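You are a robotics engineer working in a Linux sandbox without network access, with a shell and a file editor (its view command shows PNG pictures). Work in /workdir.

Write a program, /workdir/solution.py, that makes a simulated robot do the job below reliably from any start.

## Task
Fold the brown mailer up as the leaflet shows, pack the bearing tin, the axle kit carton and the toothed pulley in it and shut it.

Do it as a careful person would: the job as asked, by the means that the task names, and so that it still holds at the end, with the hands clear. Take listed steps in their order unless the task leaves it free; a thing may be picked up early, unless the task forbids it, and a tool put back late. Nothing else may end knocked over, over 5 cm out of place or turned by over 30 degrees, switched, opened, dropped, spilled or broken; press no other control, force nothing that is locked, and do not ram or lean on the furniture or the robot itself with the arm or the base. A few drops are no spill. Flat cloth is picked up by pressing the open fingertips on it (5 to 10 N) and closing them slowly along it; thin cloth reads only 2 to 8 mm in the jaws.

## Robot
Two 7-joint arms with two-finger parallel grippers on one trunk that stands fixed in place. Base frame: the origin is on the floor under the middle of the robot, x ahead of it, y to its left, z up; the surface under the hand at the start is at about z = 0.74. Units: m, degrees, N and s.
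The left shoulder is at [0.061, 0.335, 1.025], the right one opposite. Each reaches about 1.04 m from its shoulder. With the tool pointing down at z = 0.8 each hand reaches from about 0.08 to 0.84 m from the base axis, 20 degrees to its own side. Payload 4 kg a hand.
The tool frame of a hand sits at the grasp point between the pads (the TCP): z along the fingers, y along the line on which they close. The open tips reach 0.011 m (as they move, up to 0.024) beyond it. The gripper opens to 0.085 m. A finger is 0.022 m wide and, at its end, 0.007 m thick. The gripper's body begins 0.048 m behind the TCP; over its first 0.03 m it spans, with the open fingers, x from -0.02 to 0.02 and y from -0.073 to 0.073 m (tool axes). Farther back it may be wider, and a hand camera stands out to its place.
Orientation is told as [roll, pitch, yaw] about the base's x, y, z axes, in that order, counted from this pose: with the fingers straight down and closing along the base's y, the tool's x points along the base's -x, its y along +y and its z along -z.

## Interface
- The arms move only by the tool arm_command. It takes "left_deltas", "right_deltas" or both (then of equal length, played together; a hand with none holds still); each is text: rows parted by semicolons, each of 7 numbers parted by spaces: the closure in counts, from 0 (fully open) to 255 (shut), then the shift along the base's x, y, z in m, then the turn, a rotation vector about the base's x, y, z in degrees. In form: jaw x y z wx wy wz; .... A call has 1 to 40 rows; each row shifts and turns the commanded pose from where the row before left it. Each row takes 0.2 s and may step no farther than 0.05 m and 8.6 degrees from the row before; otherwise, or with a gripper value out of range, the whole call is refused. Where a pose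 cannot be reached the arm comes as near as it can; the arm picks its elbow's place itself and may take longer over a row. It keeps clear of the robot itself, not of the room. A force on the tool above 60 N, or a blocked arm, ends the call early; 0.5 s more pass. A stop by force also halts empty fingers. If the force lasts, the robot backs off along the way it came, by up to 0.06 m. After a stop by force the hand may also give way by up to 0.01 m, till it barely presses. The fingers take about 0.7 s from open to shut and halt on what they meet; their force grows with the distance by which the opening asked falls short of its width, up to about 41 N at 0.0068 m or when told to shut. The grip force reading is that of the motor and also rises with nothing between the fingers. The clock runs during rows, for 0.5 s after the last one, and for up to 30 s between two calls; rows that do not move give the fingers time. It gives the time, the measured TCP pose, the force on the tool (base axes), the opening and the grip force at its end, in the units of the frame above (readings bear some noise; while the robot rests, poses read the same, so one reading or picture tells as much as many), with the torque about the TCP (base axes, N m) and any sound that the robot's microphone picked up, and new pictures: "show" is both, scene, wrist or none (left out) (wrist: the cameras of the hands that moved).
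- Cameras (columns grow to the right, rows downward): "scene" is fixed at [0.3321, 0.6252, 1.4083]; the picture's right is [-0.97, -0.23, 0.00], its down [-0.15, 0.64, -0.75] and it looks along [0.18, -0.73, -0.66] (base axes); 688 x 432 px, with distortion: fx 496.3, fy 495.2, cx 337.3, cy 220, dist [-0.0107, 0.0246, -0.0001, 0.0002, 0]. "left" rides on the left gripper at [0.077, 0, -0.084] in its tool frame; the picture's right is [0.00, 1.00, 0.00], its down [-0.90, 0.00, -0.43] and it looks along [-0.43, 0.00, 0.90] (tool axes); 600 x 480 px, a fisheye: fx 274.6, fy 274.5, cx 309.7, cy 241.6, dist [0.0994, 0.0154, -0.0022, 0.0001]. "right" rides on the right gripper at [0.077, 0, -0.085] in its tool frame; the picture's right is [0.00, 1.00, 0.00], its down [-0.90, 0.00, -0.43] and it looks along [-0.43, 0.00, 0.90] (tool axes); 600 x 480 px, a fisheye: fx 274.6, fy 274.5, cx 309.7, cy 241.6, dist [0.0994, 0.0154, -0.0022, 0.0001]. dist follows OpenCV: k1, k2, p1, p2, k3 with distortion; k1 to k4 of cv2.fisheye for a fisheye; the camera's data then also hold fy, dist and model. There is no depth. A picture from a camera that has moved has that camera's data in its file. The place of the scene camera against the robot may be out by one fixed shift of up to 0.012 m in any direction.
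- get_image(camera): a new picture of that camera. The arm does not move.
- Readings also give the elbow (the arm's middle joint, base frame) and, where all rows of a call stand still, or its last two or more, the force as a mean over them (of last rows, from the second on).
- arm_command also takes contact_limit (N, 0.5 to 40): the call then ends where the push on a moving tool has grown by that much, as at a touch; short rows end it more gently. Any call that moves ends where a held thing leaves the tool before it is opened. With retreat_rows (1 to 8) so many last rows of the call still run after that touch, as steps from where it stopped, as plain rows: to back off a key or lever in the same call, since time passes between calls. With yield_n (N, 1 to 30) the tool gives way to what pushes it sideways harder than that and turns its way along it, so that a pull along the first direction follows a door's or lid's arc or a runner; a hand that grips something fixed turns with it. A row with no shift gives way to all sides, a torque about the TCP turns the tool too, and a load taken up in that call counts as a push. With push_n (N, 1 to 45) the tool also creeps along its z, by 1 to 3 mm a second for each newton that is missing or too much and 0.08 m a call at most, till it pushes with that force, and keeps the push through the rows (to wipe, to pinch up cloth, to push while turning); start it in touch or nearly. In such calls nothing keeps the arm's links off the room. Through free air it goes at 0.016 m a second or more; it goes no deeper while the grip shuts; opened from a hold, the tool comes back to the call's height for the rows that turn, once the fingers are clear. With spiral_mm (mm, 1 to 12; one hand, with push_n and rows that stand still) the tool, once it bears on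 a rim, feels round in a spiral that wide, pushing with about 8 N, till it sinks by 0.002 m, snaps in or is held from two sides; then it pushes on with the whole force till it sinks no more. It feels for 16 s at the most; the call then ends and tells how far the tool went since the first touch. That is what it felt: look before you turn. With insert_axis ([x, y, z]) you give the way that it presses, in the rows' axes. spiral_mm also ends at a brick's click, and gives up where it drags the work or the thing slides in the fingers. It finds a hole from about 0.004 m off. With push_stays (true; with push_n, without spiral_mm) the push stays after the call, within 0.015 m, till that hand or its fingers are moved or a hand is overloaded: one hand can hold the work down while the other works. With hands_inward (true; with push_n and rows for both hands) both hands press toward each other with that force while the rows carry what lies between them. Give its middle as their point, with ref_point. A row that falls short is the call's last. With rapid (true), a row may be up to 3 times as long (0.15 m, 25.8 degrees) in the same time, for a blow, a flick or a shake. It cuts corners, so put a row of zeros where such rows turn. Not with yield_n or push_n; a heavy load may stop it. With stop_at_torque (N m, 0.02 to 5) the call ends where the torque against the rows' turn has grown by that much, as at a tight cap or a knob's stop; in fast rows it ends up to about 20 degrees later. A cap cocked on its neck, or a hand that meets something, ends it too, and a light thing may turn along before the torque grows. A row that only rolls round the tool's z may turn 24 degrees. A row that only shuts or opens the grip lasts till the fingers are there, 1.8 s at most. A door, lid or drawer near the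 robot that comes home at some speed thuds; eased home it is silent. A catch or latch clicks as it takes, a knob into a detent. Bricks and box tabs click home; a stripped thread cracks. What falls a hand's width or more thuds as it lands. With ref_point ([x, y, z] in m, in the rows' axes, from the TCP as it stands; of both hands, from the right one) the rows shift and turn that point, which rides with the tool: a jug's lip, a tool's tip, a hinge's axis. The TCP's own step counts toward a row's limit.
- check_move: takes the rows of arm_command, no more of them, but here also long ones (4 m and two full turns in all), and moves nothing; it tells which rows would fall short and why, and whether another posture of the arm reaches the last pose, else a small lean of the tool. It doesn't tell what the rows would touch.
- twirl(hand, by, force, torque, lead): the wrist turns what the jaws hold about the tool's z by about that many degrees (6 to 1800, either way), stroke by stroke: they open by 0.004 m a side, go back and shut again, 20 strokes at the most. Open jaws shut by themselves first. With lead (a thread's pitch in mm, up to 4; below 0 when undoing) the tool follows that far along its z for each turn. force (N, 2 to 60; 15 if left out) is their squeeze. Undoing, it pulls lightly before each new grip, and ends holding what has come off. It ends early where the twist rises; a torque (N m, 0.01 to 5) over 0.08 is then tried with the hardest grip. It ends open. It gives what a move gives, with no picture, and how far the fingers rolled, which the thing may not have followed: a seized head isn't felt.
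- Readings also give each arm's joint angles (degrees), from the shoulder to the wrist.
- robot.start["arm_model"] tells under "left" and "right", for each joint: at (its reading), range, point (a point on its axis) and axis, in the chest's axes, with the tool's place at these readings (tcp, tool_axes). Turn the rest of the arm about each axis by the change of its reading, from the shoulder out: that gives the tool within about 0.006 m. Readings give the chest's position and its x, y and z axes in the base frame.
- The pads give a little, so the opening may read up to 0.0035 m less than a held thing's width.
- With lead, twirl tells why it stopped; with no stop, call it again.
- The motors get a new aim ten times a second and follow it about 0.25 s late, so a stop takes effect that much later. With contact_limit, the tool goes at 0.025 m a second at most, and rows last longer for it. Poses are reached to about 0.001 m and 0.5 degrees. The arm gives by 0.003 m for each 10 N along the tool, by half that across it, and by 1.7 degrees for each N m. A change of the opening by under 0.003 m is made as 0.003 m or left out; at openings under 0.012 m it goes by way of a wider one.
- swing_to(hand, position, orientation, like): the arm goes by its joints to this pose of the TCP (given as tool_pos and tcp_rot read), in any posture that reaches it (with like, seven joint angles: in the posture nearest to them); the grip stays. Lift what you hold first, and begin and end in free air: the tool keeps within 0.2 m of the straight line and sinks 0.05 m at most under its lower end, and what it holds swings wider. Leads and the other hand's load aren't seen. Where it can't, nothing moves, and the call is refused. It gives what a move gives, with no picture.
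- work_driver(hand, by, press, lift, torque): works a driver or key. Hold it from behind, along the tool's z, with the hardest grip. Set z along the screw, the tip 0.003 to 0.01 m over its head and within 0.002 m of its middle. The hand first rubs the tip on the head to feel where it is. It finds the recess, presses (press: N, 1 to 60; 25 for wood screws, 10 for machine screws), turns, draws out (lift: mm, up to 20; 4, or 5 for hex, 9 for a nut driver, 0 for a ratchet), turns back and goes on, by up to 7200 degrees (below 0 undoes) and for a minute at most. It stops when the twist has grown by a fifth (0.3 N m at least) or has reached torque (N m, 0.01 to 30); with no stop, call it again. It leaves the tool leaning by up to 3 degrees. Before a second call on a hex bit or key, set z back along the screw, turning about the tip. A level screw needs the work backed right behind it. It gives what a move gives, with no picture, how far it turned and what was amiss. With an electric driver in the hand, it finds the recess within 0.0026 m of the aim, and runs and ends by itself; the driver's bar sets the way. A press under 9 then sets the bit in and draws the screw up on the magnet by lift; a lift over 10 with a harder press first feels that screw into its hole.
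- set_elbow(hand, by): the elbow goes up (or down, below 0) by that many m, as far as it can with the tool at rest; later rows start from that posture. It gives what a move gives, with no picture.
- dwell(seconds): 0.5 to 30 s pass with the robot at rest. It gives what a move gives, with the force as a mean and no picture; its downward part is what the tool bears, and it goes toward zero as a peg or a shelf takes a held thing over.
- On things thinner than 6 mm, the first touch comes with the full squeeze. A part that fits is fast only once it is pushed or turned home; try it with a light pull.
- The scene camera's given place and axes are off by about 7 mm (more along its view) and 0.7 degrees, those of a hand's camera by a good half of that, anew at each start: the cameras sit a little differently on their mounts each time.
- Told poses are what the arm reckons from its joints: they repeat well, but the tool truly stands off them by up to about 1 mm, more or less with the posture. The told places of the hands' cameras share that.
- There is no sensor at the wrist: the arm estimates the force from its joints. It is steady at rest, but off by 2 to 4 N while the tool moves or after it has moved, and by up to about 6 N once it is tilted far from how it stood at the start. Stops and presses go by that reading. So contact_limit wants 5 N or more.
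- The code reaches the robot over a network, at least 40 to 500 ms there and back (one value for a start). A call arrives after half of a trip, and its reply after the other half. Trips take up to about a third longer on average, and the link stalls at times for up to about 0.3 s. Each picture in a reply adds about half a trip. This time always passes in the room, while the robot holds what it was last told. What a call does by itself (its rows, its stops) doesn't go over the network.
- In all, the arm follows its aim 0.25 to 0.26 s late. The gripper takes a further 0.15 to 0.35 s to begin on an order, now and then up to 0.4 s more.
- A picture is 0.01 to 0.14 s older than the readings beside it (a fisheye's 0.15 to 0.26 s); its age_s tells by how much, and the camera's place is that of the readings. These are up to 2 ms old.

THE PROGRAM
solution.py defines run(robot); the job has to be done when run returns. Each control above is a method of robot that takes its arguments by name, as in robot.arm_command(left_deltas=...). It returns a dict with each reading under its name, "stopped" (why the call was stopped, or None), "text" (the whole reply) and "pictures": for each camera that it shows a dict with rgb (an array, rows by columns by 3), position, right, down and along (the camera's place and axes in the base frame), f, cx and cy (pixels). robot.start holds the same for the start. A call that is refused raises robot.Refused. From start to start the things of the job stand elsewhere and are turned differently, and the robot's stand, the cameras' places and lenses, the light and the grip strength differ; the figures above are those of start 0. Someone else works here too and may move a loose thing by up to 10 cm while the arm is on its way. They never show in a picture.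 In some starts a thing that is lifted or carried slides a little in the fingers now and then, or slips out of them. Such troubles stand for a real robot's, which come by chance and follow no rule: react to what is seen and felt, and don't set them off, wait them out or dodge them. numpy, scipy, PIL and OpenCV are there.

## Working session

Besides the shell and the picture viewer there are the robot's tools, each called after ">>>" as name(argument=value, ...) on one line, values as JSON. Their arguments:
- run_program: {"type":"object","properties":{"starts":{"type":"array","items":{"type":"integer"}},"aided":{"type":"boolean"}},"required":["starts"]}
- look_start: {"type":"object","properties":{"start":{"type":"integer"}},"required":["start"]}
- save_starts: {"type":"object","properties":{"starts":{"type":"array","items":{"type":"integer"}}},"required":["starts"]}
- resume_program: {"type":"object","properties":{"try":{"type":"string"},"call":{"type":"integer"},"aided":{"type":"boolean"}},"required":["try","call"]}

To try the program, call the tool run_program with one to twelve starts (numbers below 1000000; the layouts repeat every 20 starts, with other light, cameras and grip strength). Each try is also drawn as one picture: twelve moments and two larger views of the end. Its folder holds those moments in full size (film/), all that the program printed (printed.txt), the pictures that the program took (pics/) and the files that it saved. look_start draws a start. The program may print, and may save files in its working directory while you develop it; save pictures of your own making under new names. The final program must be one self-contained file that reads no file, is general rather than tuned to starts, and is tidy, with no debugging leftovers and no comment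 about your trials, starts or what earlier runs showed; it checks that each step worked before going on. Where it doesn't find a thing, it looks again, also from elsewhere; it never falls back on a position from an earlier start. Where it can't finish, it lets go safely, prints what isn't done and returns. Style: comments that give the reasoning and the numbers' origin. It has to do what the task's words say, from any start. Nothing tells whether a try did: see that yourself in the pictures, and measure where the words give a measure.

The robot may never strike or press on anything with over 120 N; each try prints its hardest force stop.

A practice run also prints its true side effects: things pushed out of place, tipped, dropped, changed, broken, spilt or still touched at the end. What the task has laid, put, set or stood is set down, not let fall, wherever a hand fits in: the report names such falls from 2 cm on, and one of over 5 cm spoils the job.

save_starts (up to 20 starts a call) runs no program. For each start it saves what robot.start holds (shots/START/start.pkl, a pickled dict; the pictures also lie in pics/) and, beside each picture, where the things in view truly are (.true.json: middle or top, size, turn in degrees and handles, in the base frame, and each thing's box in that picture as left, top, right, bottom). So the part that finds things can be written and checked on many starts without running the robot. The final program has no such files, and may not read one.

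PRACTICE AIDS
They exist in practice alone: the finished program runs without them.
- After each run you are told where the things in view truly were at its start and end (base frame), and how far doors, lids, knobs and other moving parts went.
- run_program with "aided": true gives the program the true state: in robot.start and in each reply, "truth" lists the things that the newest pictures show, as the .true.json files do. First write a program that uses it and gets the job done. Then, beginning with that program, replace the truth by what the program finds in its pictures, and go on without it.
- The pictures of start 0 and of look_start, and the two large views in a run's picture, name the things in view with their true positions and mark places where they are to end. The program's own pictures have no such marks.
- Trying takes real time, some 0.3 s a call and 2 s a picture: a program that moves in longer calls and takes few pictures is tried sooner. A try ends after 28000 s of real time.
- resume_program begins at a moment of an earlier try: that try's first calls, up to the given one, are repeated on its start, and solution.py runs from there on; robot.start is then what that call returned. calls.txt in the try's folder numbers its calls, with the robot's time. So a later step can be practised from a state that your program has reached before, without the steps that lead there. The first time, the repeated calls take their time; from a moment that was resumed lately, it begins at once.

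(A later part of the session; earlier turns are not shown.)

```bash
cd /workdir; ls; ls src src/keep044; wc -l src/*.py
```

```text
__pycache__
dev
pics
runs
shots
solution.py
src
start0
src:
build.sh
dry.py
final.sh
final_043.py
final_044.py
good_028.py
good_037.py
good_039.py
keep044
main_dev.py
old_p5.py
p1_shape.py
p2_arms.py
p3_eyes.py
p4_moves.py
p5_job.py
p6_run.py
stub_eyes.py
sub.py
x1.py
x2.py

src/keep044:
p1_shape.py
p2_arms.py
p3_eyes.py
p4_moves.py
p5_job.py
p6_run.py
    87 src/dry.py
  1709 src/final_043.py
  1707 src/final_044.py
  1100 src/good_028.py
  1717 src/good_037.py
  1733 src/good_039.py
    81 src/main_dev.py
   624 src/old_p5.py
   184 src/p1_shape.py
   168 src/p2_arms.py
   355 src/p3_eyes.py
   173 src/p4_moves.py
   836 src/p5_job.py
    16 src/p6_run.py
    54 src/stub_eyes.py
     5 src/sub.py
    20 src/x1.py
    11 src/x2.py
 10580 total
```

```bash
cd /workdir; cat src/p4_moves.py
```

```text
# ---------------------------------------------------------------- where the hands go, in the mailer's frame

def on_face(point, normal, R, gap=0.0):
    """The fingertips (each 22 by 7 at its end) just touch a face at that point."""
    return Pose(point + normal * (11 * abs(R[:, 0] @ normal) + (7 + gap / 2) * abs(R[:, 1] @ normal)), R, gap)


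def pressing(u, v, up, camera, gap=0.0, w=CARD):
    return on_face(np.array([u, v, w], float), W, axes(up, camera), gap)


def viewing(k):
    """Beside the mailer, clear of the upright lid, with the camera looking in and down on all of it."""
    return Pose(np.array([k * 200.0, -10, 150]), axes(W + k * U, -k * U))


def overlooking(k):
    """The camera over the open box, so that no wall hides its floor."""
    return viewing(k)._replace(tip=np.array([k * 10.0, -38, 165]))


def flap_hold(k):
    """Two fingertips 92 apart on the flat side flap, far enough out for a wing to swing past."""
    return pressing(k * 205, 0, W + 0.55 * k * U, -k * U, OPEN)


def front_grip(k, wall_angle, gap=0.0):
    """The fingers astride the front wall beside its notch, with no camera toward the other hand."""
    R, t = placing(wall(FRONT), {wall(FRONT): wall_angle})
    return Pose(R @ np.array([k * 30, -102, CARD / 2]) + t, R @ axes(0.3 * k * U - V, k * U), gap)


def tipping(k, pose, angle):
    """The pose turned with the box as that is tipped onto its bottom edge on side k."""
    R, edge = rot(V, k * angle), k * OUTER_CREASE * U
    return pose._replace(tip=edge + R @ (pose.tip - edge), R=R @ pose.R)


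def pad_edge_at(point, lean, outward, camera, gap, finger):
    """The end of the outer (+1) or inner (-1) pad at a point, the wrist leaning outward."""
    inward = W * sin(lean) - outward * cos(lean)
    return Pose(point + finger * inward * gap / 2, axes(outward * sin(lean) + W * cos(lean), camera), gap)


def ear_lift(e, angle, press=0.0, under=0.0):
    """The outer pad of the half-open right hand on the cut edge of an ear, which so ends up between the fingers.

    The pad is aimed `press` nearer the crease than the edge is, and its end `under` below the edge.
    """
    lean = np.interp(angle, [0, 10], [8, 20])
    edge, _ = outer_face(ear(RIGHT, e), {ear(RIGHT, e): angle}, EAR_CREASE + 51 - press, e * 88)
    slope = min(lean, 90 - angle)  # along the pad, or along the ear once that is the steeper
    return pad_edge_at(edge - under * (U * sin(slope) + W * cos(slope)), lean, U, e * V, 36.0, 1)


def ear_grip(e, wall_angle, ear_angle=None, gap=0.0, off=0.0):
    """The right hand holds the right ear of an end wall by its faces.

    The ear is flattened as the wall rises, and bent back a little past 110 degrees, where the hand
    would otherwise come down on the side flap.
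    """
    if ear_angle is None:
        ear_angle = np.interp(wall_angle, [0, 88, 110, 146], [80, 0, -5, -25])
    R, t = placing(ear(RIGHT, e), {wall(e): wall_angle, ear(RIGHT, e): ear_angle})
    slant, v = (26, 96) if e == BACK else (16, 101)
    up = U * cos(slant) + e * V * sin(slant)
    return Pose(R @ np.array([104, e * v, CARD / 2 + off]) + t, R @ axes(up, e * V), gap)


def ear_push(k, e, wall_angle, ear_angle, off=0.0):
    """The shut fingers on the outside of an ear, 30 mm above the wall's crease.

    At the back the hand starts low, to pass under the lid's wing, and ends leaning away from the lid.
    While it is low its camera is turned up, or the wrist's last joint would run into its stop.
    """
    point, normal = outer_face(ear(k, e), {wall(e): wall_angle, ear(k, e): ear_angle},
                               k * (EAR_CREASE + np.interp(ear_angle, [45, 90], [41, 36])), e * (BACK_CREASE + 30), off)
    steps = [-10, 20, 45, 65, 90, 130, 170]
    out = np.interp(ear_angle, steps, [62, 62, 58, 48, 34, 15, 0] if e == BACK else [20, 20, 20, 20, 20, 12, 0])
    forward = np.interp(ear_angle, steps, [-14, -8, 5, 14, 21, 25, 26] if e == BACK else [0, 0, 0, 0, -2, -6, -8])
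    camera = W * np.interp(out, [34, 62], [0, 0.55]) - V
    return on_face(point, normal, axes(W + k * U * tan(out) - V * tan(forward) / cos(out), camera))


def back_nudge(k, wall_angle, off=0.0):
    """The shut fingers on the outside of the back wall; they come from the side, under the lid's wing."""
    face = outer_face(wall(BACK), {wall(BACK): wall_angle}, k * 68, BACK_CREASE + 52, off)
    return on_face(*face, axes(0.8 * k * U + 0.55 * V + 0.45 * W, V))


def side_scoop(k):
    """The shut fingers 12 mm under the end of a side flap that has been tipped 40 mm off the table."""
    return Pose(np.array([k * 214.0, -6, 11]), axes(k * U * sin(50) + W * cos(50), -V), 0.0)


def side_fork(k, outer, bend):
    """The inner finger rolls the inner wall over while the outer one comes up behind the outer wall.

    `bend` is the sum of the two upper creases. A crease yields at about 14 degrees, and the one
    nearer the base bears the greater moment, so it takes nearly all of the first 100 degrees.
    """
    inner = np.interp(bend, [0, 26, 103], [0, 13, 13])
    names = side_panels(k)
    total = outer + bend
    point, _ = outer_face(names[2], dict(zip(names, (outer, bend - inner, inner))),
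                          k * (INNER_CREASE + np.interp(total, [100, 180], [46, 38])), -6,
                          np.interp(total, [50, 100, 180], [9, 7, 1]))
    return pad_edge_at(point, np.interp(total, [40, 100, 140, 180], [62, 55, 42, 32]), k * U, -V, 57.0, -1)


def side_pinch(k, lean, w, gap=57.0, u=92):
    """The outer pad at the outside of the side wall, the inner one on the inner wall."""
    return pad_edge_at(np.array([k * u, -6.0, w]), lean, k * U, -V, gap, 1)


def side_press(u, w, gap):
    """The fingers astride a side wall.

    The palm is 72 behind their tips, as high as the wall; leaning makes it touch first.
    """
    return Pose(np.array([u, 14.0, w]), axes(W - V * tan(28), -V), gap)


def rim_hold(k):
    """The shut fingers on top of a finished side wall, leaning out of the other hand's way."""
    return pressing(k * 80, -22, W + 1.1 * k * U, -V, w=RIM)


def wall_pinch(k, gap=0.0):
    """The fingers astride the front half of a finished side wall, leaning away from a folded wing."""
    return Pose(np.array([k * 85.0, -20, 52]), axes(W - V * tan(30), -V), gap)


SLANT = 10
def wing_axes(k, angles):
    """The hand comes from the side, its pads parallel to the lid."""
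    return placing('lid', angles)[0] @ axes(k * U * cos(SLANT) + V * sin(SLANT), V)


def wing_push(k, angles, wing_angle, off=0.0, gap=60.0):
    """The front finger of the open hand on the outside of a wing; the other one is behind the lid."""
    point, normal = outer_face(wing(k), {**angles, wing(k): wing_angle}, k * (WING_CREASE + 48), LID_CREASE + 60, off)
    R = wing_axes(k, angles)
    y = R[:, 1] * np.sign(R[:, 1] @ placing('lid', angles)[0] @ W)
    corners = [-3.5 * y, 3.5 * y, 8.5 * y - 8 * R[:, 2]]  # the fingertip's section; its back is slanted
    stand_off = 11 * abs(R[:, 0] @ normal) + max(-corner @ normal for corner in corners)
    return Pose(point + normal * stand_off - y * (gap / 2 + 3.5), R, gap)


def lid_grip(k, angles, gap, depth):
    """The fingers astride the lid and its wing, that deep past the wing's crease; the back one comes to lie on the lid."""
    R, t = placing('lid', angles)
    return Pose(R @ np.array([k * (WING_CREASE - depth), LID_CREASE + 70, min(gap / 2, 5)]) + t, wing_axes(k, angles), gap)


def tuck_grip(k, lid, tuck, slack=0.0):
    """The fingers astride the edge between lid and tuck flap, each 38 mm from it, less some slack behind the lid.

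    Till the flap stands square to the lid, only the front finger works on it.
    """
    half = max(tuck, 90) / 2
    up, across = V * sin(half) - W * cos(half), V * cos(half) + W * sin(half)
    gap = 2 * 38 * cos(half) + CARD * sin(half) + slack
    point, _ = outer_face('tuck flap', {'tuck flap': tuck}, -k * TU, TUCK_CREASE + 38)
    R, t = placing('lid', {wall(BACK): 90, 'lid': lid})
    return Pose(R @ (point - across * gap / 2) + t, R @ axes(up, CAM * k * U), gap)
TU, CAM = 30, 1

def lid_press(k, angles, off=0.0):
    """The shut fingers on top of the lid, just behind the tuck flap."""
    return on_face(*outer_face('lid', angles, k * 10, TUCK_CREASE - 15, off), axes(W + 0.25 * k * U - 0.1 * V, -V))
```

```bash
cd /workdir; cat src/p5_job.py; cat src/p6_run.py; cat src/build.sh src/final.sh
```

```text
# ---------------------------------------------------------------- laying out the table

def distance_to_blank(frame, point):
    """From a point of the table to the flat blank lying at that frame; below 0 on it."""
    u, v = frame.to_local(point)[:2]
    return -max(cv2.pointPolygonTest(np.float32(panel.outline), (float(u), float(v)), True)
                for panel in PANELS.values())


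def distance_to_item(item, point):
    """From a point of the table to the outline of a thing."""
    along, across = np.abs(item.frame.to_local(point)[:2])
    if item.is_round:
        return np.hypot(along, across) - item.width / 2
    return np.hypot(max(0, along - item.length / 2), max(0, across - item.width / 2))


def sliding_path(start, goal, leaflet_x):
    """Small steps from one place of the flat blank to another, pulled back from the leaflet."""
    corners = np.array([(u, v, 0) for panel in PANELS.values() for u, v in panel.outline], float)
    limit = leaflet_x - 12
    at_first = max(limit, start.to_base(corners)[:, 0].max())
    path = []
    for part in np.linspace(0, 1, int(start.apart(goal) / 12) + 2):
        frame = start.toward(goal, part)
        over = frame.to_base(corners)[:, 0].max() - np.interp(part, [0, 0.3], [at_first, limit])
        path.append(frame._replace(x=frame.x - max(0, over)))
    return path


def caging(corner, slack, w):
    """The shut fingers in a corner between an ear and a side flap, the camera toward the other hand."""
    a, b = corner
    return Pose(np.array([a * (137.3 + 11 + slack), b * (58.2 + 8 + slack), w]), axes(W, -a * U), 0.0)


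def best_cage(path):
    """The pair of opposite corners in which the hands can follow most of the path, and how much."""
    def possible(corners, frame):
        poses = {k: caging(corners[k], 0, 0).in_base(frame) for k in SIDE}
        across = poses[LEFT].tip - poses[RIGHT].tip
        # Beyond 72 degrees one arm would have to reach over the other.
        return across[1] > norm(across) * cos(72) and all(258 < stretch(k, poses[k]) < 720 for k in SIDE)

    def followed(corners):
        return len(list(itertools.takewhile(lambda frame: possible(corners, frame), path)))

    pairs = [{RIGHT: (a, b), LEFT: (-a, -b)} for a in (1, -1) for b in (1, -1)]
    corners = max(pairs, key=lambda pair: (followed(pair), pair[RIGHT][0]))
    return corners, followed(corners)


# x, distance from the middle, height, heading and inward lean of the hands as they look over the table.
TOUR = ((460, 230, 200, 90, 40), (500, 200, 260, 178, 0), (450, 270, 280, 10, 0), (480, 370, 250, 90, 30),
        (560, 230, 260, 90, 30), (400, 340, 280, 140, 0))

# Where a thing goes in the box, the v at which it comes down past the rim, and how the hand leans:
# `forward` keeps the gripper's body off the upright lid, `inward` its knuckles off the side walls.
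Slot = namedtuple('Slot', 'u v entry forward inward')
SLOTS = {'bearing tin': Slot(-26, 29, -6, 20, 14), 'axle kit carton': Slot(37, 4, -2, 10, 17),
         'toothed pulley': Slot(-20, -20, -24, 0, 10)}

# Outer wall, wall top and inner wall as a side flap may be met: flat, sprung back from each stage of the roll, rolled.
SIDE_SHAPES = ((0, 0, 0), (22, 5, 5), (46, 8, 5), (48, 42, 15), (50, 45, 55), (90, 90, 90))


# ---------------------------------------------------------------- the job

GAP = 8.5
class Job:
    def __init__(self, robot):
        self.arms = Arms(robot)
        self.box = Mailer()
        # Blue, yellow and purple; sizes and hues as measured on pictures of them.
        self.items = [Item('bearing tin', 49, 49, 132), Item('axle kit carton', 84, 34, -84),
                      Item('toothed pulley', 51, 51, 56)]
        self.eyes = Eyes(robot, self.box)
        # Where the folding is done: square to the robot, the lid away from it, well within both arms' reach.
        self.workplace = Frame(460.0, 0.0, -90.0)
        self.carried = dict.fromkeys(SIDE)

    # ------------------------------------------------------------ small moves

    def go(self, k, *poses, **options):
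        return self.arms.move({k: [pose.in_base(self.box.frame) for pose in poses]}, **options)

    def go_both(self, ways, **options):
        return self.arms.move({k: [pose.in_base(self.box.frame) for pose in poses] for k, poses in ways.items()},
                              **options)

    def told(self, k):
        return self.arms.told[k].in_frame(self.box.frame)

    def felt(self, k):
        return self.arms.measured(k).in_frame(self.box.frame)

    def withdraw(self, *hands):
        """Straight up, then out to the side from where the hand looks on."""
        frame = self.box.frame if self.box.angles[wall(BACK)] > 30 else self.workplace
        ways = {}
        for k in hands:
            if norm(self.arms.told[k].tip - viewing(k).in_base(frame).tip) < 8:
                continue
            up = self.arms.told[k].in_frame(frame).raised_to(140)
            up = up.shifted(V * np.clip(-12 - up.tip[1], -10, 0))  # away from the lid
            out = up._replace(tip=np.array([k * max(170, k * up.tip[0]), -20, up.tip[2]]))  # room to turn
            ways[k] = [pose.in_base(frame) for pose in (up, out, viewing(k), viewing(k))]
        if ways:
            self.arms.move(ways)
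        for k in hands:
            if k in ways:
                self.arms.settle(k)
            if self.arms.wrist_flipped(k):
                # A swing may stray by 200 mm, so it is made well away from the lid.
                far = viewing(k).shifted(140 * k * U + 110 * W).in_base(frame)
                self.arms.move({k: [far]})
                self.arms.swing(k, far)
                self.arms.move({k: [viewing(k).in_base(frame)] * 2})

    def let_go(self):
        """Sets down or releases what the hands hold, and backs them out the way they point."""
        for k in SIDE:
            self.arms.settle(k)
            if self.carried[k] and self.holds(k, self.carried[k]):
                self.set_down(k)
            if self.arms.gap(k) > self.arms.told[k].gap + 1.5:
                self.release(k, self.arms.gap(k) + 16)
        for k in SIDE:
            u, _, w = self.workplace.to_local(self.arms.told[k].tip)
            if w < 140 or abs(u) < 150:
                self.arms.move({k: [self.arms.told[k].drawn_back(85).slow(15)]})
            self.withdraw(k)

    def release(self, k, gap):
        self.arms.move({k: [self.arms.told[k].with_gap(min(OPEN, gap))] * 2})
        self.carried[k] = None

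    def set_down(self, k):
        """Lowers a held thing till it bears, beside the box unless it is inside already."""
        pose = self.told(k)
        if abs(pose.tip[0]) < 150 and pose.tip[2] > 50:
            pose = pose.raised_to(105)
            self.go(k, pose, pose.shifted((k * 190 - pose.tip[0]) * U))
        self.go(k, self.told(k).shifted(-self.told(k).tip[2] * W).slow(5), contact_limit=8)

    def look(self, *creases, hands=SIDE):
        """Updates the mailer's place, these creases and the loose things; returns how far the mailer had moved."""
        before, views = self.box.frame, self.eyes.pictures(hands)
        if not self.eyes.follow_mailer(views, creases):
            raise Trouble('the mailer does not look as it should')
        for item in self.loose_items():
            self.eyes.find_item(item, views)
        return before.apart(self.box.frame)

    def press(self, k, pose, force):
        """Comes down on the card from just above it and keeps pressing; returns the height it stands at."""
        self.go(k, pose.shifted(15 * W), pose.shifted(3 * W).slow(6))
        self.bear_down(k, force)
        return self.felt(k).tip[2] - pose.tip[2]

    def bear_down(self, k, force):
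        self.go(k, *[self.told(k)] * 5, push_n=force, push_stays=True)
        self.arms.settle(k)

    def hold_down(self, k, pose, height=60):
        """One hand pins the mailer to the table. It looks again on the way, in case the mailer was moved."""
        for _ in range(4):
            up = self.told(k).raised_to(height)
            self.go(k, up._replace(R=pose.R), pose.raised_to(up.tip[2]), *[pose.raised_to(height)] * 2)
            if self.look() < 4:
                break
        off = self.press(k, pose, 22)
        if abs(off) > 5:
            raise Trouble('the %s hand came down %.0f mm off the card' % (SIDE[k], off))

    # ------------------------------------------------------------ the things to pack

    def loose_items(self):
        return [item for item in self.items if not item.packed]

    def over_floor(self, point):
        return all(abs(self.box.frame.to_local(point)[:2]) < (EAR_CREASE, BACK_CREASE))

    def nearer_hand(self, item):
        return LEFT if item.frame.y > self.box.frame.y else RIGHT

    def grasp_for(self, k, item, forward):
        """The grasp, in the base frame, that leaves the fingers and the elbow most room.

        The hand leans about the line on which it closes, so the pads stay upright on the thing.
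        """
        if item.is_round:
            headings = np.arange(40, 221, 15)
        else:
            along = -k * item.frame.yaw % 180
            headings = [h for h in (along, along + 180) if 10 < h < 300]
        centre = item.frame.origin + W * item.height / 2
        depth = (item.height / 2 - 3.8 - 11 * sin(forward)) / cos(forward)  # the pads' corners clear flat card

        def grasp(heading):
            R = upright(k, heading)
            R = rot(R[:, 1], -forward) @ R
            return Pose(centre + depth * R[:, 2], R, item.width)

        def room(heading):
            pose = grasp(heading)
            fingers = [centre + side * pose.R[:, 1] * (item.width / 2 + 16) for side in (1, -1)]
            gaps = [distance_to_item(other, finger) - 13 for finger in fingers
                    for other in self.loose_items() if other is not item]
            gaps += [self.eyes.leaflet_x - finger[0] - 13 for finger in fingers]
            return min([20, stretch(k, pose) - 255] + gaps) - abs(heading - 90) / 100

        return grasp(max(headings, key=room))

    def still_there(self, item, k):
        """From close above, sees whether the thing lies within 12 mm of where it was, and notes just where."""
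        before, views = item.frame, self.eyes.pictures([k])
        if self.eyes.find_item(item, views):
            turn = 0 if item.is_round else wrap(item.frame.yaw - before.yaw, 180)
            item.frame = item.frame._replace(yaw=before.yaw + turn)
            return item.frame.apart(before, 40) < 12
        spot = self.eyes.spot_item(item, views)
        if spot is not None and distance_to_item(item, spot) < 0:  # glare hides a part of it
            return True
        self.search(item)
        return False

    def pick(self, item, forward):
        """Grips a thing where it lies, and returns the hand that has it."""
        for _ in range(5):
            k = self.nearer_hand(item)
            if self.box.angles[wall(BACK)] > 30:
                self.pull_clear(k, item)
            grasp, before = self.grasp_for(k, item, forward), item.frame
            ready = grasp._replace(gap=min(OPEN, item.width + 18))
            high = max(self.arms.told[k].tip[2], TABLE + 120)
            self.arms.move({k: [self.arms.told[k].raised_to(high), ready.raised_to(high),
                                *[ready.shifted(45 * W)] * 2]})
            self.arms.settle(k)
            if self.still_there(item, k):
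                grasp, ready = (pose.in_frame(before).in_base(item.frame) for pose in (grasp, ready))
                self.arms.move({k: [ready.shifted(20 * W)]})
                if not self.arms.move({k: [ready.slow(5)]}, contact_limit=10):
                    shut = grasp.with_gap(item.width - 12)
                    self.arms.move({k: [shut] * 3})
                    if self.holds(k, item):
                        self.carried[k] = item
                        return k
                self.arms.move({k: [self.arms.told[k].with_gap(ready.gap), ready.shifted(60 * W)]})
            if self.nearer_hand(item) != k:
                self.withdraw(k)
        raise Trouble('the %s could not be picked up' % item.name)

    def holds(self, k, item):
        return item.width - 7 < self.arms.gap(k) < item.width + 4

    def drag(self, k, start, goal):
        """Presses the shut fingertips on a thing's top and slides it; they grip better than what it lies on."""
        self.withdraw(k)
        self.go(k, viewing(k)._replace(R=start.R), start.drawn_back(110), start.drawn_back(22).slow(20))
        self.go(k, *[self.told(k)] * 14, push_n=7)  # it creeps down at 3 mm a row
        self.arms.settle(k)
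        self.go(k, self.told(k).shifted(goal - start.tip).slow(4), self.told(k).shifted(goal - start.tip), push_n=7)
        self.arms.settle(k)
        self.go(k, self.told(k).drawn_back(110).slow(20))
        self.withdraw(k)

    def pull_clear(self, k, item):
        """Draws a thing out sideways if it lies so near the box that the hand would meet a wall or a wing."""
        if self.over_floor(item.frame.origin):
            raise Trouble('the %s has fallen into the box' % item.name)
        u, v, _ = self.box.frame.to_local(item.frame.origin)
        if abs(u) < 165 and self.box.angles[side_panels(k)[0]] > 45:
            start = pressing(u, v, W + 0.6 * k * U - (0.25 * V if v < BACK_CREASE else -0.25 * V), -V, w=item.height)
            self.drag(k, start, start.tip + (k * 185 - u) * U)
            self.look()

    def search(self, item):
        """Looks for a thing in the box and over the whole table."""
        self.withdraw(*SIDE)
        if not self.eyes.find_item(item, self.eyes.pictures()):
            found = any(self.eyes.find_item(item, views) for views in self.tour())
            self.withdraw(*SIDE)
            if not found:
                raise Trouble('the %s is nowhere to be seen' % item.name)

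    def tour(self):
        """Yields pictures of the table from one pair of places after another, with the wrists turned between."""
        for x, y, z, heading, lean in TOUR:
            poses = {k: Pose(np.array([x, -k * y, TABLE + z]), rot(U, k * lean) @ upright(k, heading)) for k in SIDE}
            self.arms.move({k: [self.arms.told[k].raised_to(TABLE + 200), pose, pose] for k, pose in poses.items()})
            yield self.eyes.pictures()

    def park(self, item, is_free):
        """Sets a thing down at the nearest spot that the folding leaves alone."""
        others = [other for other in self.items if other is not item]
        spots = [np.array([x, y, TABLE]) for x in range(360, 601, 20) for y in range(-560, 561, 20)
                 if self.eyes.table_edge + 70 < x < self.eyes.leaflet_x - 110 and y * item.frame.y > 0]
        spots.sort(key=lambda spot: norm(spot - item.frame.origin))
        spot = next((spot for spot in spots if is_free(spot, item.radius + 10)
                     and all(distance_to_item(other, spot) > item.radius + 35 for other in others)), None)
        if spot is None:
< truncated lines 305-612 >
...ures(), shapes)
        self.get_ready(*map(wall, END))
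        self.take_front_wall(-k)
        if angles[names[0]]:  # it has been worked on before
            self.eyes.choose_shape(self.eyes.pictures([k]), shapes)
        if angles[names[0]] > 80:
            self.go(k, side_pinch(k, 0, 140, 38, 104), side_pinch(k, 0, 30, 38, 104).slow(20))
        else:
            fork = self.fork_curled_side if angles[names[1]] > 30 else self.fork_side
            fork(k)
            self.go(k, *[side_pinch(k, lean, w) for lean, w in ((32, 46), (24, 44), (16, 42), (9, 37))],
                    *[side_pinch(k, 4, 24, 48)] * 2)
        self.arms.heard = ''
        self.pinch_side(k)
        self.go(-k, front_grip(-k, 90).shifted(-2 * W).slow(3))
        angles.update(dict.fromkeys(names + [ear(k, e) for e in END] + [wall(FRONT)], 90))
        self.press_home(k)
        self.withdraw(k)
        self.leave_front_wall(-k)
        self.look(*map(wall, END))
        if 'click' not in self.arms.heard:
            raise Trouble('the tabs of the %s side wall did not click home' % SIDE[k])

    # ------------------------------------------------------------ packing and shutting

    def put_in(self, item):
        """Carries a thing low to the side of the box, lifts it over the wall and sets it down in its slot."""
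        slot = SLOTS[item.name]
        k = self.pick(item, slot.forward)
        shut = self.arms.told[k]
        R = rot(V, -np.sign(slot.u) * slot.inward) @ axes(W - V * tan(slot.forward), -V)
        # The thing is tilted with the hand; its lower edge is to end 1 mm over the floor.
        centre = np.array([slot.u, slot.v, CARD + 1 + item.width / 2 * sin(slot.inward) + item.height / 2])
        there = Pose(centre + R @ shut.R.T @ (shut.tip - item.frame.origin - W * item.height / 2), R, shut.gap)
        # It comes down clear of its neighbour and of the back wall, and is slid the last 4 mm.
        down, above = there.shifted(-4 * V + 3 * W), there.drawn_back(90)
        above = above.shifted((there.tip[1] - above.tip[1] + slot.entry - slot.v) * V)
        beside = above._replace(tip=np.array([k * 190, -25, 42]))
        way = [shut.shifted(28 * W).slow(14), beside.in_base(self.box.frame).slow(30)]
        lost = self.arms.move({k: way}, carrying=True)
        if not lost and self.holds(k, item):
            self.look(hands=[-k])
            low = down.shifted(0.3 * (above.tip - down.tip))
            if not self.go(k, beside.raised_to(above.tip[2]), above, low.slow(21), carrying=True):
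                self.go(k, down.slow(5), there.shifted(2 * W).slow(3), there.slow(2), carrying=True, contact_limit=7)
        item.frame = Frame(*self.arms.told[k].tip[:2], item.frame.yaw)
        self.release(k, item.width + 6)
        self.go(k, self.told(k).drawn_back(max(10, 115 - self.told(k).tip[2])).slow(20))
        self.withdraw(k)

    def lies_inside(self, item):
        """Looks straight down into the box, and notes where the thing lies in it."""
        k = -int(np.sign(SLOTS[item.name].u))
        self.go(k, *[overlooking(k)] * 2)
        views = self.eyes.pictures([k])
        self.withdraw(k)
        spot = self.eyes.spot_item(item, views, CARD)
        if spot is None or not self.over_floor(spot):
            return False
        if not self.eyes.find_item(item, views, CARD):
            item.frame = item.frame._replace(x=spot[0], y=spot[1])
        return True

    def pack(self, item):
        slot = SLOTS[item.name]
        self.get_ready()
        for _ in range(5):
            if not self.over_floor(item.frame.origin):
                self.put_in(item)
                self.look()
            if self.lies_inside(item):
                break
            self.search(item)
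        else:
            raise Trouble('the %s did not get into the box' % item.name)
        item.packed = True
        # A thing that slid in the fingers may lie in another's slot, or where a wing or the tuck flap comes down.
        for _ in range(2):
            u, v, _ = self.box.frame.to_local(item.frame.origin)
            print(item.name, 'lies at %.1f %.1f' % (u, v))  # DEV
            if np.hypot(u - slot.u, v - slot.v) < 9:
                return
            up = W - U * (u + slot.u) / 250 - V * (max(v, slot.v) + 20) / 115  # leaning away from wall and lid
            start = pressing(u, v, up, -V, w=CARD + item.height)
            k = LEFT if u > 0 else RIGHT
            hold = rim_hold(-k)  # else the box slides along
            self.go(-k, viewing(-k)._replace(R=hold.R), hold.shifted(50 * W), hold.shifted(10 * W),
                    hold.shifted(-5 * W).slow(4))
            self.drag(k, start, start.tip + (slot.u - u) * U + (slot.v - v) * V)
            self.withdraw(-k)
            self.look()
            self.lies_inside(item)

    def hold_side(self, k):
        """Grips a side wall, so that the box stays put while the other hand pushes on its lid."""
        for _ in range(4):
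            self.go(k, *[wall_pinch(k, 30).drawn_back(100)] * 2)
            if self.look(hands=[-k]) < 4:
                break
        self.go(k, wall_pinch(k, 30).slow(20), *[wall_pinch(k)] * 2)
        if not 2 * CARD < self.arms.gap(k) < 4 * CARD:
            raise Trouble('the fingers missed the %s side wall' % SIDE[k])

    def leave_side(self, k):
        self.go(k, *[wall_pinch(k, 30)] * 2, wall_pinch(k, 30).drawn_back(100))
        self.withdraw(k)

    def fold_wing(self, k, *closing):
        """One finger sweeps the wing round, then the hand closes on wing and lid, by these openings and depths."""
        angles = self.box.angles
        self.hold_side(-k)
        self.look('lid', hands=[k])
        behind = wing_push(k, angles, 0, 16)
        self.go(k, behind.drawn_back(70).raised_to(150), behind.drawn_back(70), behind.slow(25),
                *[wing_push(k, angles, a) for a in range(0, 136, 9)])
        self.go(k, *[lid_grip(k, angles, *stage).slow(4) for stage in ((48, 31), (36, 29), (24, 25), *closing)])

    def shut(self):
        angles = self.box.angles
        self.get_ready('lid', *map(wing, SIDE))
        self.fold_wing(RIGHT, (13, 22), (13, 22))
        print('wing gap', self.arms.gap(RIGHT), self.arms.reading['right_grasp_force']); self.eyes.peek()  # DEV
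        self.arms.wait(6)
        self.go(RIGHT, *[lid_grip(RIGHT, angles, *stage).slow(4) for stage in ((24, 25), (40, 27), (60, 32))],
                *[wing_push(RIGHT, angles, a) for a in range(135, 80, -9)],
                wing_push(RIGHT, angles, 88).drawn_back(100))
        angles[wing(RIGHT)] = 93
        self.withdraw(RIGHT)
        self.leave_side(LEFT)
        self.fold_wing(LEFT, (18, 12), (18, 12), *[(GAP, 12)] * 2)
        angles[wing(LEFT)] = 158
        print('wing gap', self.arms.gap(LEFT), self.arms.reading['left_grasp_force'], self.arms.force(LEFT)); self.eyes.peek()  # DEV
        self.leave_side(RIGHT)
        self.look_at_lid(wing(RIGHT))
        self.tuck_in()
        self.press_lid()

    def look_at_lid(self, *creases):
        """The box shifts a little whenever only its lid is held, so the free hand looks before each move."""
        self.withdraw(RIGHT)
        self.look('lid', *creases, hands=[RIGHT])

    def lid_turned(self, angle):
        """Where the left hand has to be to bring the lid that it holds to that angle."""
        (R0, t0), (R1, t1) = placing('lid', self.box.angles), placing('lid', {**self.box.angles, 'lid': angle})
        grip = self.told(LEFT)
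        return grip._replace(tip=R1 @ R0.T @ (grip.tip - t0) + t1, R=R1 @ R0.T @ grip.R)

    def tuck_in(self):
        """The right hand bends the tuck flap under while the left one lowers it behind the front wall.

        At 119 degrees its end passes 14 mm inside the wall.
        """
        angles = self.box.angles
        for bend in (121, 126, 131):
            self.go(LEFT, *map(self.lid_turned, np.linspace(angles['lid'], 45, 9)))
            angles['lid'] = 45
            self.look_at_lid('tuck flap')
            poses = [tuck_grip(RIGHT, angles['lid'], a, np.interp(a, [80, 105], [20, 0]))
                     for a in np.linspace(angles['tuck flap'] - 20, bend, 20)]
            self.go(RIGHT, self.told(RIGHT).raised_to(250), poses[0].raised_to(250), *poses, poses[-1], poses[-1])
            print('bent', self.arms.gap(LEFT), self.arms.gap(RIGHT), poses[-1].gap); self.eyes.peek()  # DEV
            stages = np.linspace(angles['lid'], 63, 6)
            self.go_both({LEFT: map(self.lid_turned, stages), RIGHT: [tuck_grip(RIGHT, lid, bend) for lid in stages]})
            angles['lid'] = 63
            print('tucked', self.arms.gap(LEFT), self.arms.gap(RIGHT)); self.eyes.peek()  # DEV
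            away = self.told(RIGHT)._replace(gap=60).drawn_back(4)
            self.go(RIGHT, away, away, away.drawn_back(70).slow(12))
            self.go(LEFT, *map(self.lid_turned, (66, 68)))
            angles['lid'] = 68
            self.withdraw(RIGHT)
            # Inside it rests against the wall; outside it has sprung back; on the wall's edge it props the lid up.
            self.eyes.choose_shape(self.eyes.pictures([RIGHT]), [{'tuck flap': 104}, {'tuck flap': 60}])
            self.look_at_lid()
            if angles['tuck flap'] > 80 and angles['lid'] > 64:
                return
        raise Trouble('the tuck flap does not go in')

    def press_lid(self):
        """The right hand takes the lid over from the left one and presses it home."""
        angles = self.box.angles
        for force in (10, 16, 22):
            above = lid_press(RIGHT, angles, 25)
            self.go(RIGHT, self.told(RIGHT).raised_to(170), above.raised_to(170), above,
                    lid_press(RIGHT, angles).slow(8))
            if self.arms.told[LEFT].gap < 10:
                loose = self.told(LEFT).with_gap(14).shifted(4 * outer_face('lid', angles, 0, 0)[1])
                self.go(LEFT, loose, loose, loose.drawn_back(70).slow(8))
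                self.withdraw(LEFT)
            self.go(RIGHT, *[lid_press(RIGHT, {**angles, 'lid': a}) for a in np.linspace(angles['lid'], 90, 8)])
            self.bear_down(RIGHT, force)
            # Card that is held for a while loses some of its spring.
            self.arms.wait(15)
            print('lid', self.felt(RIGHT).tip, self.arms.force(RIGHT))  # DEV
            is_down = self.felt(RIGHT).tip[2] < RIM + 3
            self.withdraw(RIGHT)
            self.arms.wait(5)
            angles.update({'lid': 90, 'tuck flap': 90, wing(LEFT): 100})
            self.look('lid')
            if is_down and angles['lid'] > 85:
                return
        raise Trouble('the lid does not stay shut')

    def attempt(self, step):
        """Each step begins by seeing how far it has got, so one that fails can simply be begun again."""
        for tries in range(4):
            try:
                if tries:
                    self.let_go()
                return step()
            except Trouble as trouble:
                # A lid that has been bent down leaves the hands no room to take hold of the box anew.
                if tries == 3 or self.box.angles['lid'] > 20:
                    raise
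                print('Beginning a step again: %s.' % trouble)

    def steps(self):
        """The leaflet's order."""
        return [('find the things', self.survey),
                ('lay the blank square', self.square_up),
                *[('raise the ' + wall(e), partial(self.raise_wall, e)) for e in END],
                *[('fold the %s ears in' % SIDE[k], partial(self.fold_ears, k)) for k in SIDE],
                *[('roll the %s side wall in' % SIDE[k], partial(self.roll_side, k)) for k in SIDE],
                *[('pack the ' + item.name, partial(self.pack, item)) for item in self.items],
                ('shut the lid', self.shut)]


def run(robot):
    job = Job(robot)
    steps = job.steps()
    try:
        while steps:
            job.attempt(steps[0][1])
            del steps[0]
        print('The mailer is folded, packed and shut.')
    except Exception as trouble:  # whatever it was, the hands are to end empty and clear
        print('Stopped: %s. Not done: %s.' % (trouble, ', '.join(name for name, _ in steps)))
        try:
            job.let_go()
        except Trouble as trouble:
            print('The hands could not be drawn clear: %s.' % trouble)
#!/bin/bash
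# build.sh [first:last[:RUNDIR] ...] : dev build (real eyes + logging to log.txt); RUNDIR gives the state to resume from
cd /workdir/src; (cat p1_shape.py p2_arms.py p3_eyes.py p4_moves.py p5_job.py; python3 - "$@" <<'P'
import pickle,sys
P=[]
for a in sys.argv[1:] or ['0:99']:
    f,l,*r=a.split(':'); s=None
    if r:
        s=pickle.load(open('/workdir/runs/%s/log.pkl'%r[0],'rb'))['states'][int(f)]
        s['t']=float(open('/workdir/runs/%s/calls.txt'%r[0]).read().split('\n%d '%s['call'])[1].split()[0]); print(r[0],'resume at call',s['call'],s['t'],file=sys.stderr)
    P.append((int(f),int(l),s))
print('PLANS=',P)
P
cat main_dev.py) > ../solution.py; python3 -m py_compile ../solution.py
#!/bin/bash
cd /workdir/src; cat p1_shape.py p2_arms.py p3_eyes.py p4_moves.py p5_job.py p6_run.py | grep -v '# DEV' > ../solution.py; python3 -m py_compile ../solution.py
awk 'length>120 {print FNR": "$0}' ../solution.py
python3 - <<'P'
import ast,re,collections
s=open('/workdir/solution.py').read(); t=ast.parse(s)
used=collections.Counter([n.id for n in ast.walk(t) if isinstance(n,ast.Name) and isinstance(n.ctx,ast.Load)]+[n.attr for n in ast.walk(t) if isinstance(n,ast.Attribute) and isinstance(n.ctx,ast.Load)])
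for n in ast.walk(t):
    if isinstance(n,(ast.FunctionDef,ast.ClassDef)) and not used[n.name] and not n.name.startswith('__'): print('unused def',n.name)
    if isinstance(n,ast.Name) and isinstance(n.ctx,ast.Store) and not used[n.id] and n.id!='_': print('unused name',n.id,n.lineno)
    if isinstance(n,ast.Attribute) and isinstance(n.ctx,ast.Store) and not used[n.attr]: print('unused attr',n.attr,n.lineno)
    if isinstance(n,(ast.Import,ast.ImportFrom)):
        for a in n.names:
            if not used[a.asname or a.name]: print('unused import',a.name)
    if isinstance(n,ast.FunctionDef):
        loads={m.id for m in ast.walk(n) if isinstance(m,ast.Name) and isinstance(m.ctx,ast.Load)}
        for m in ast.walk(n):
            if isinstance(m,ast.Name) and isinstance(m.ctx,ast.Store) and m.id not in loads and m.id!='_': print('unused local',n.name,m.id)
            if isinstance(m,ast.arg) and m.arg not in loads and m.arg!='self': print('unused arg',n.name,m.arg)
import builtins,symtable
def walk(tb):
    for sy in tb.get_symbols():
        if sy.is_global() and sy.is_referenced() and sy.get_name() not in G and not hasattr(builtins,sy.get_name()): print('undefined',sy.get_name(),tb.get_name())
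    for c in tb.get_children(): walk(c)
top=symtable.symtable(s,'s','exec'); G={x.get_name() for x in top.get_symbols() if x.is_assigned() or x.is_imported() or x.is_namespace()}; walk(top)
P
wc -l ../solution.py
```

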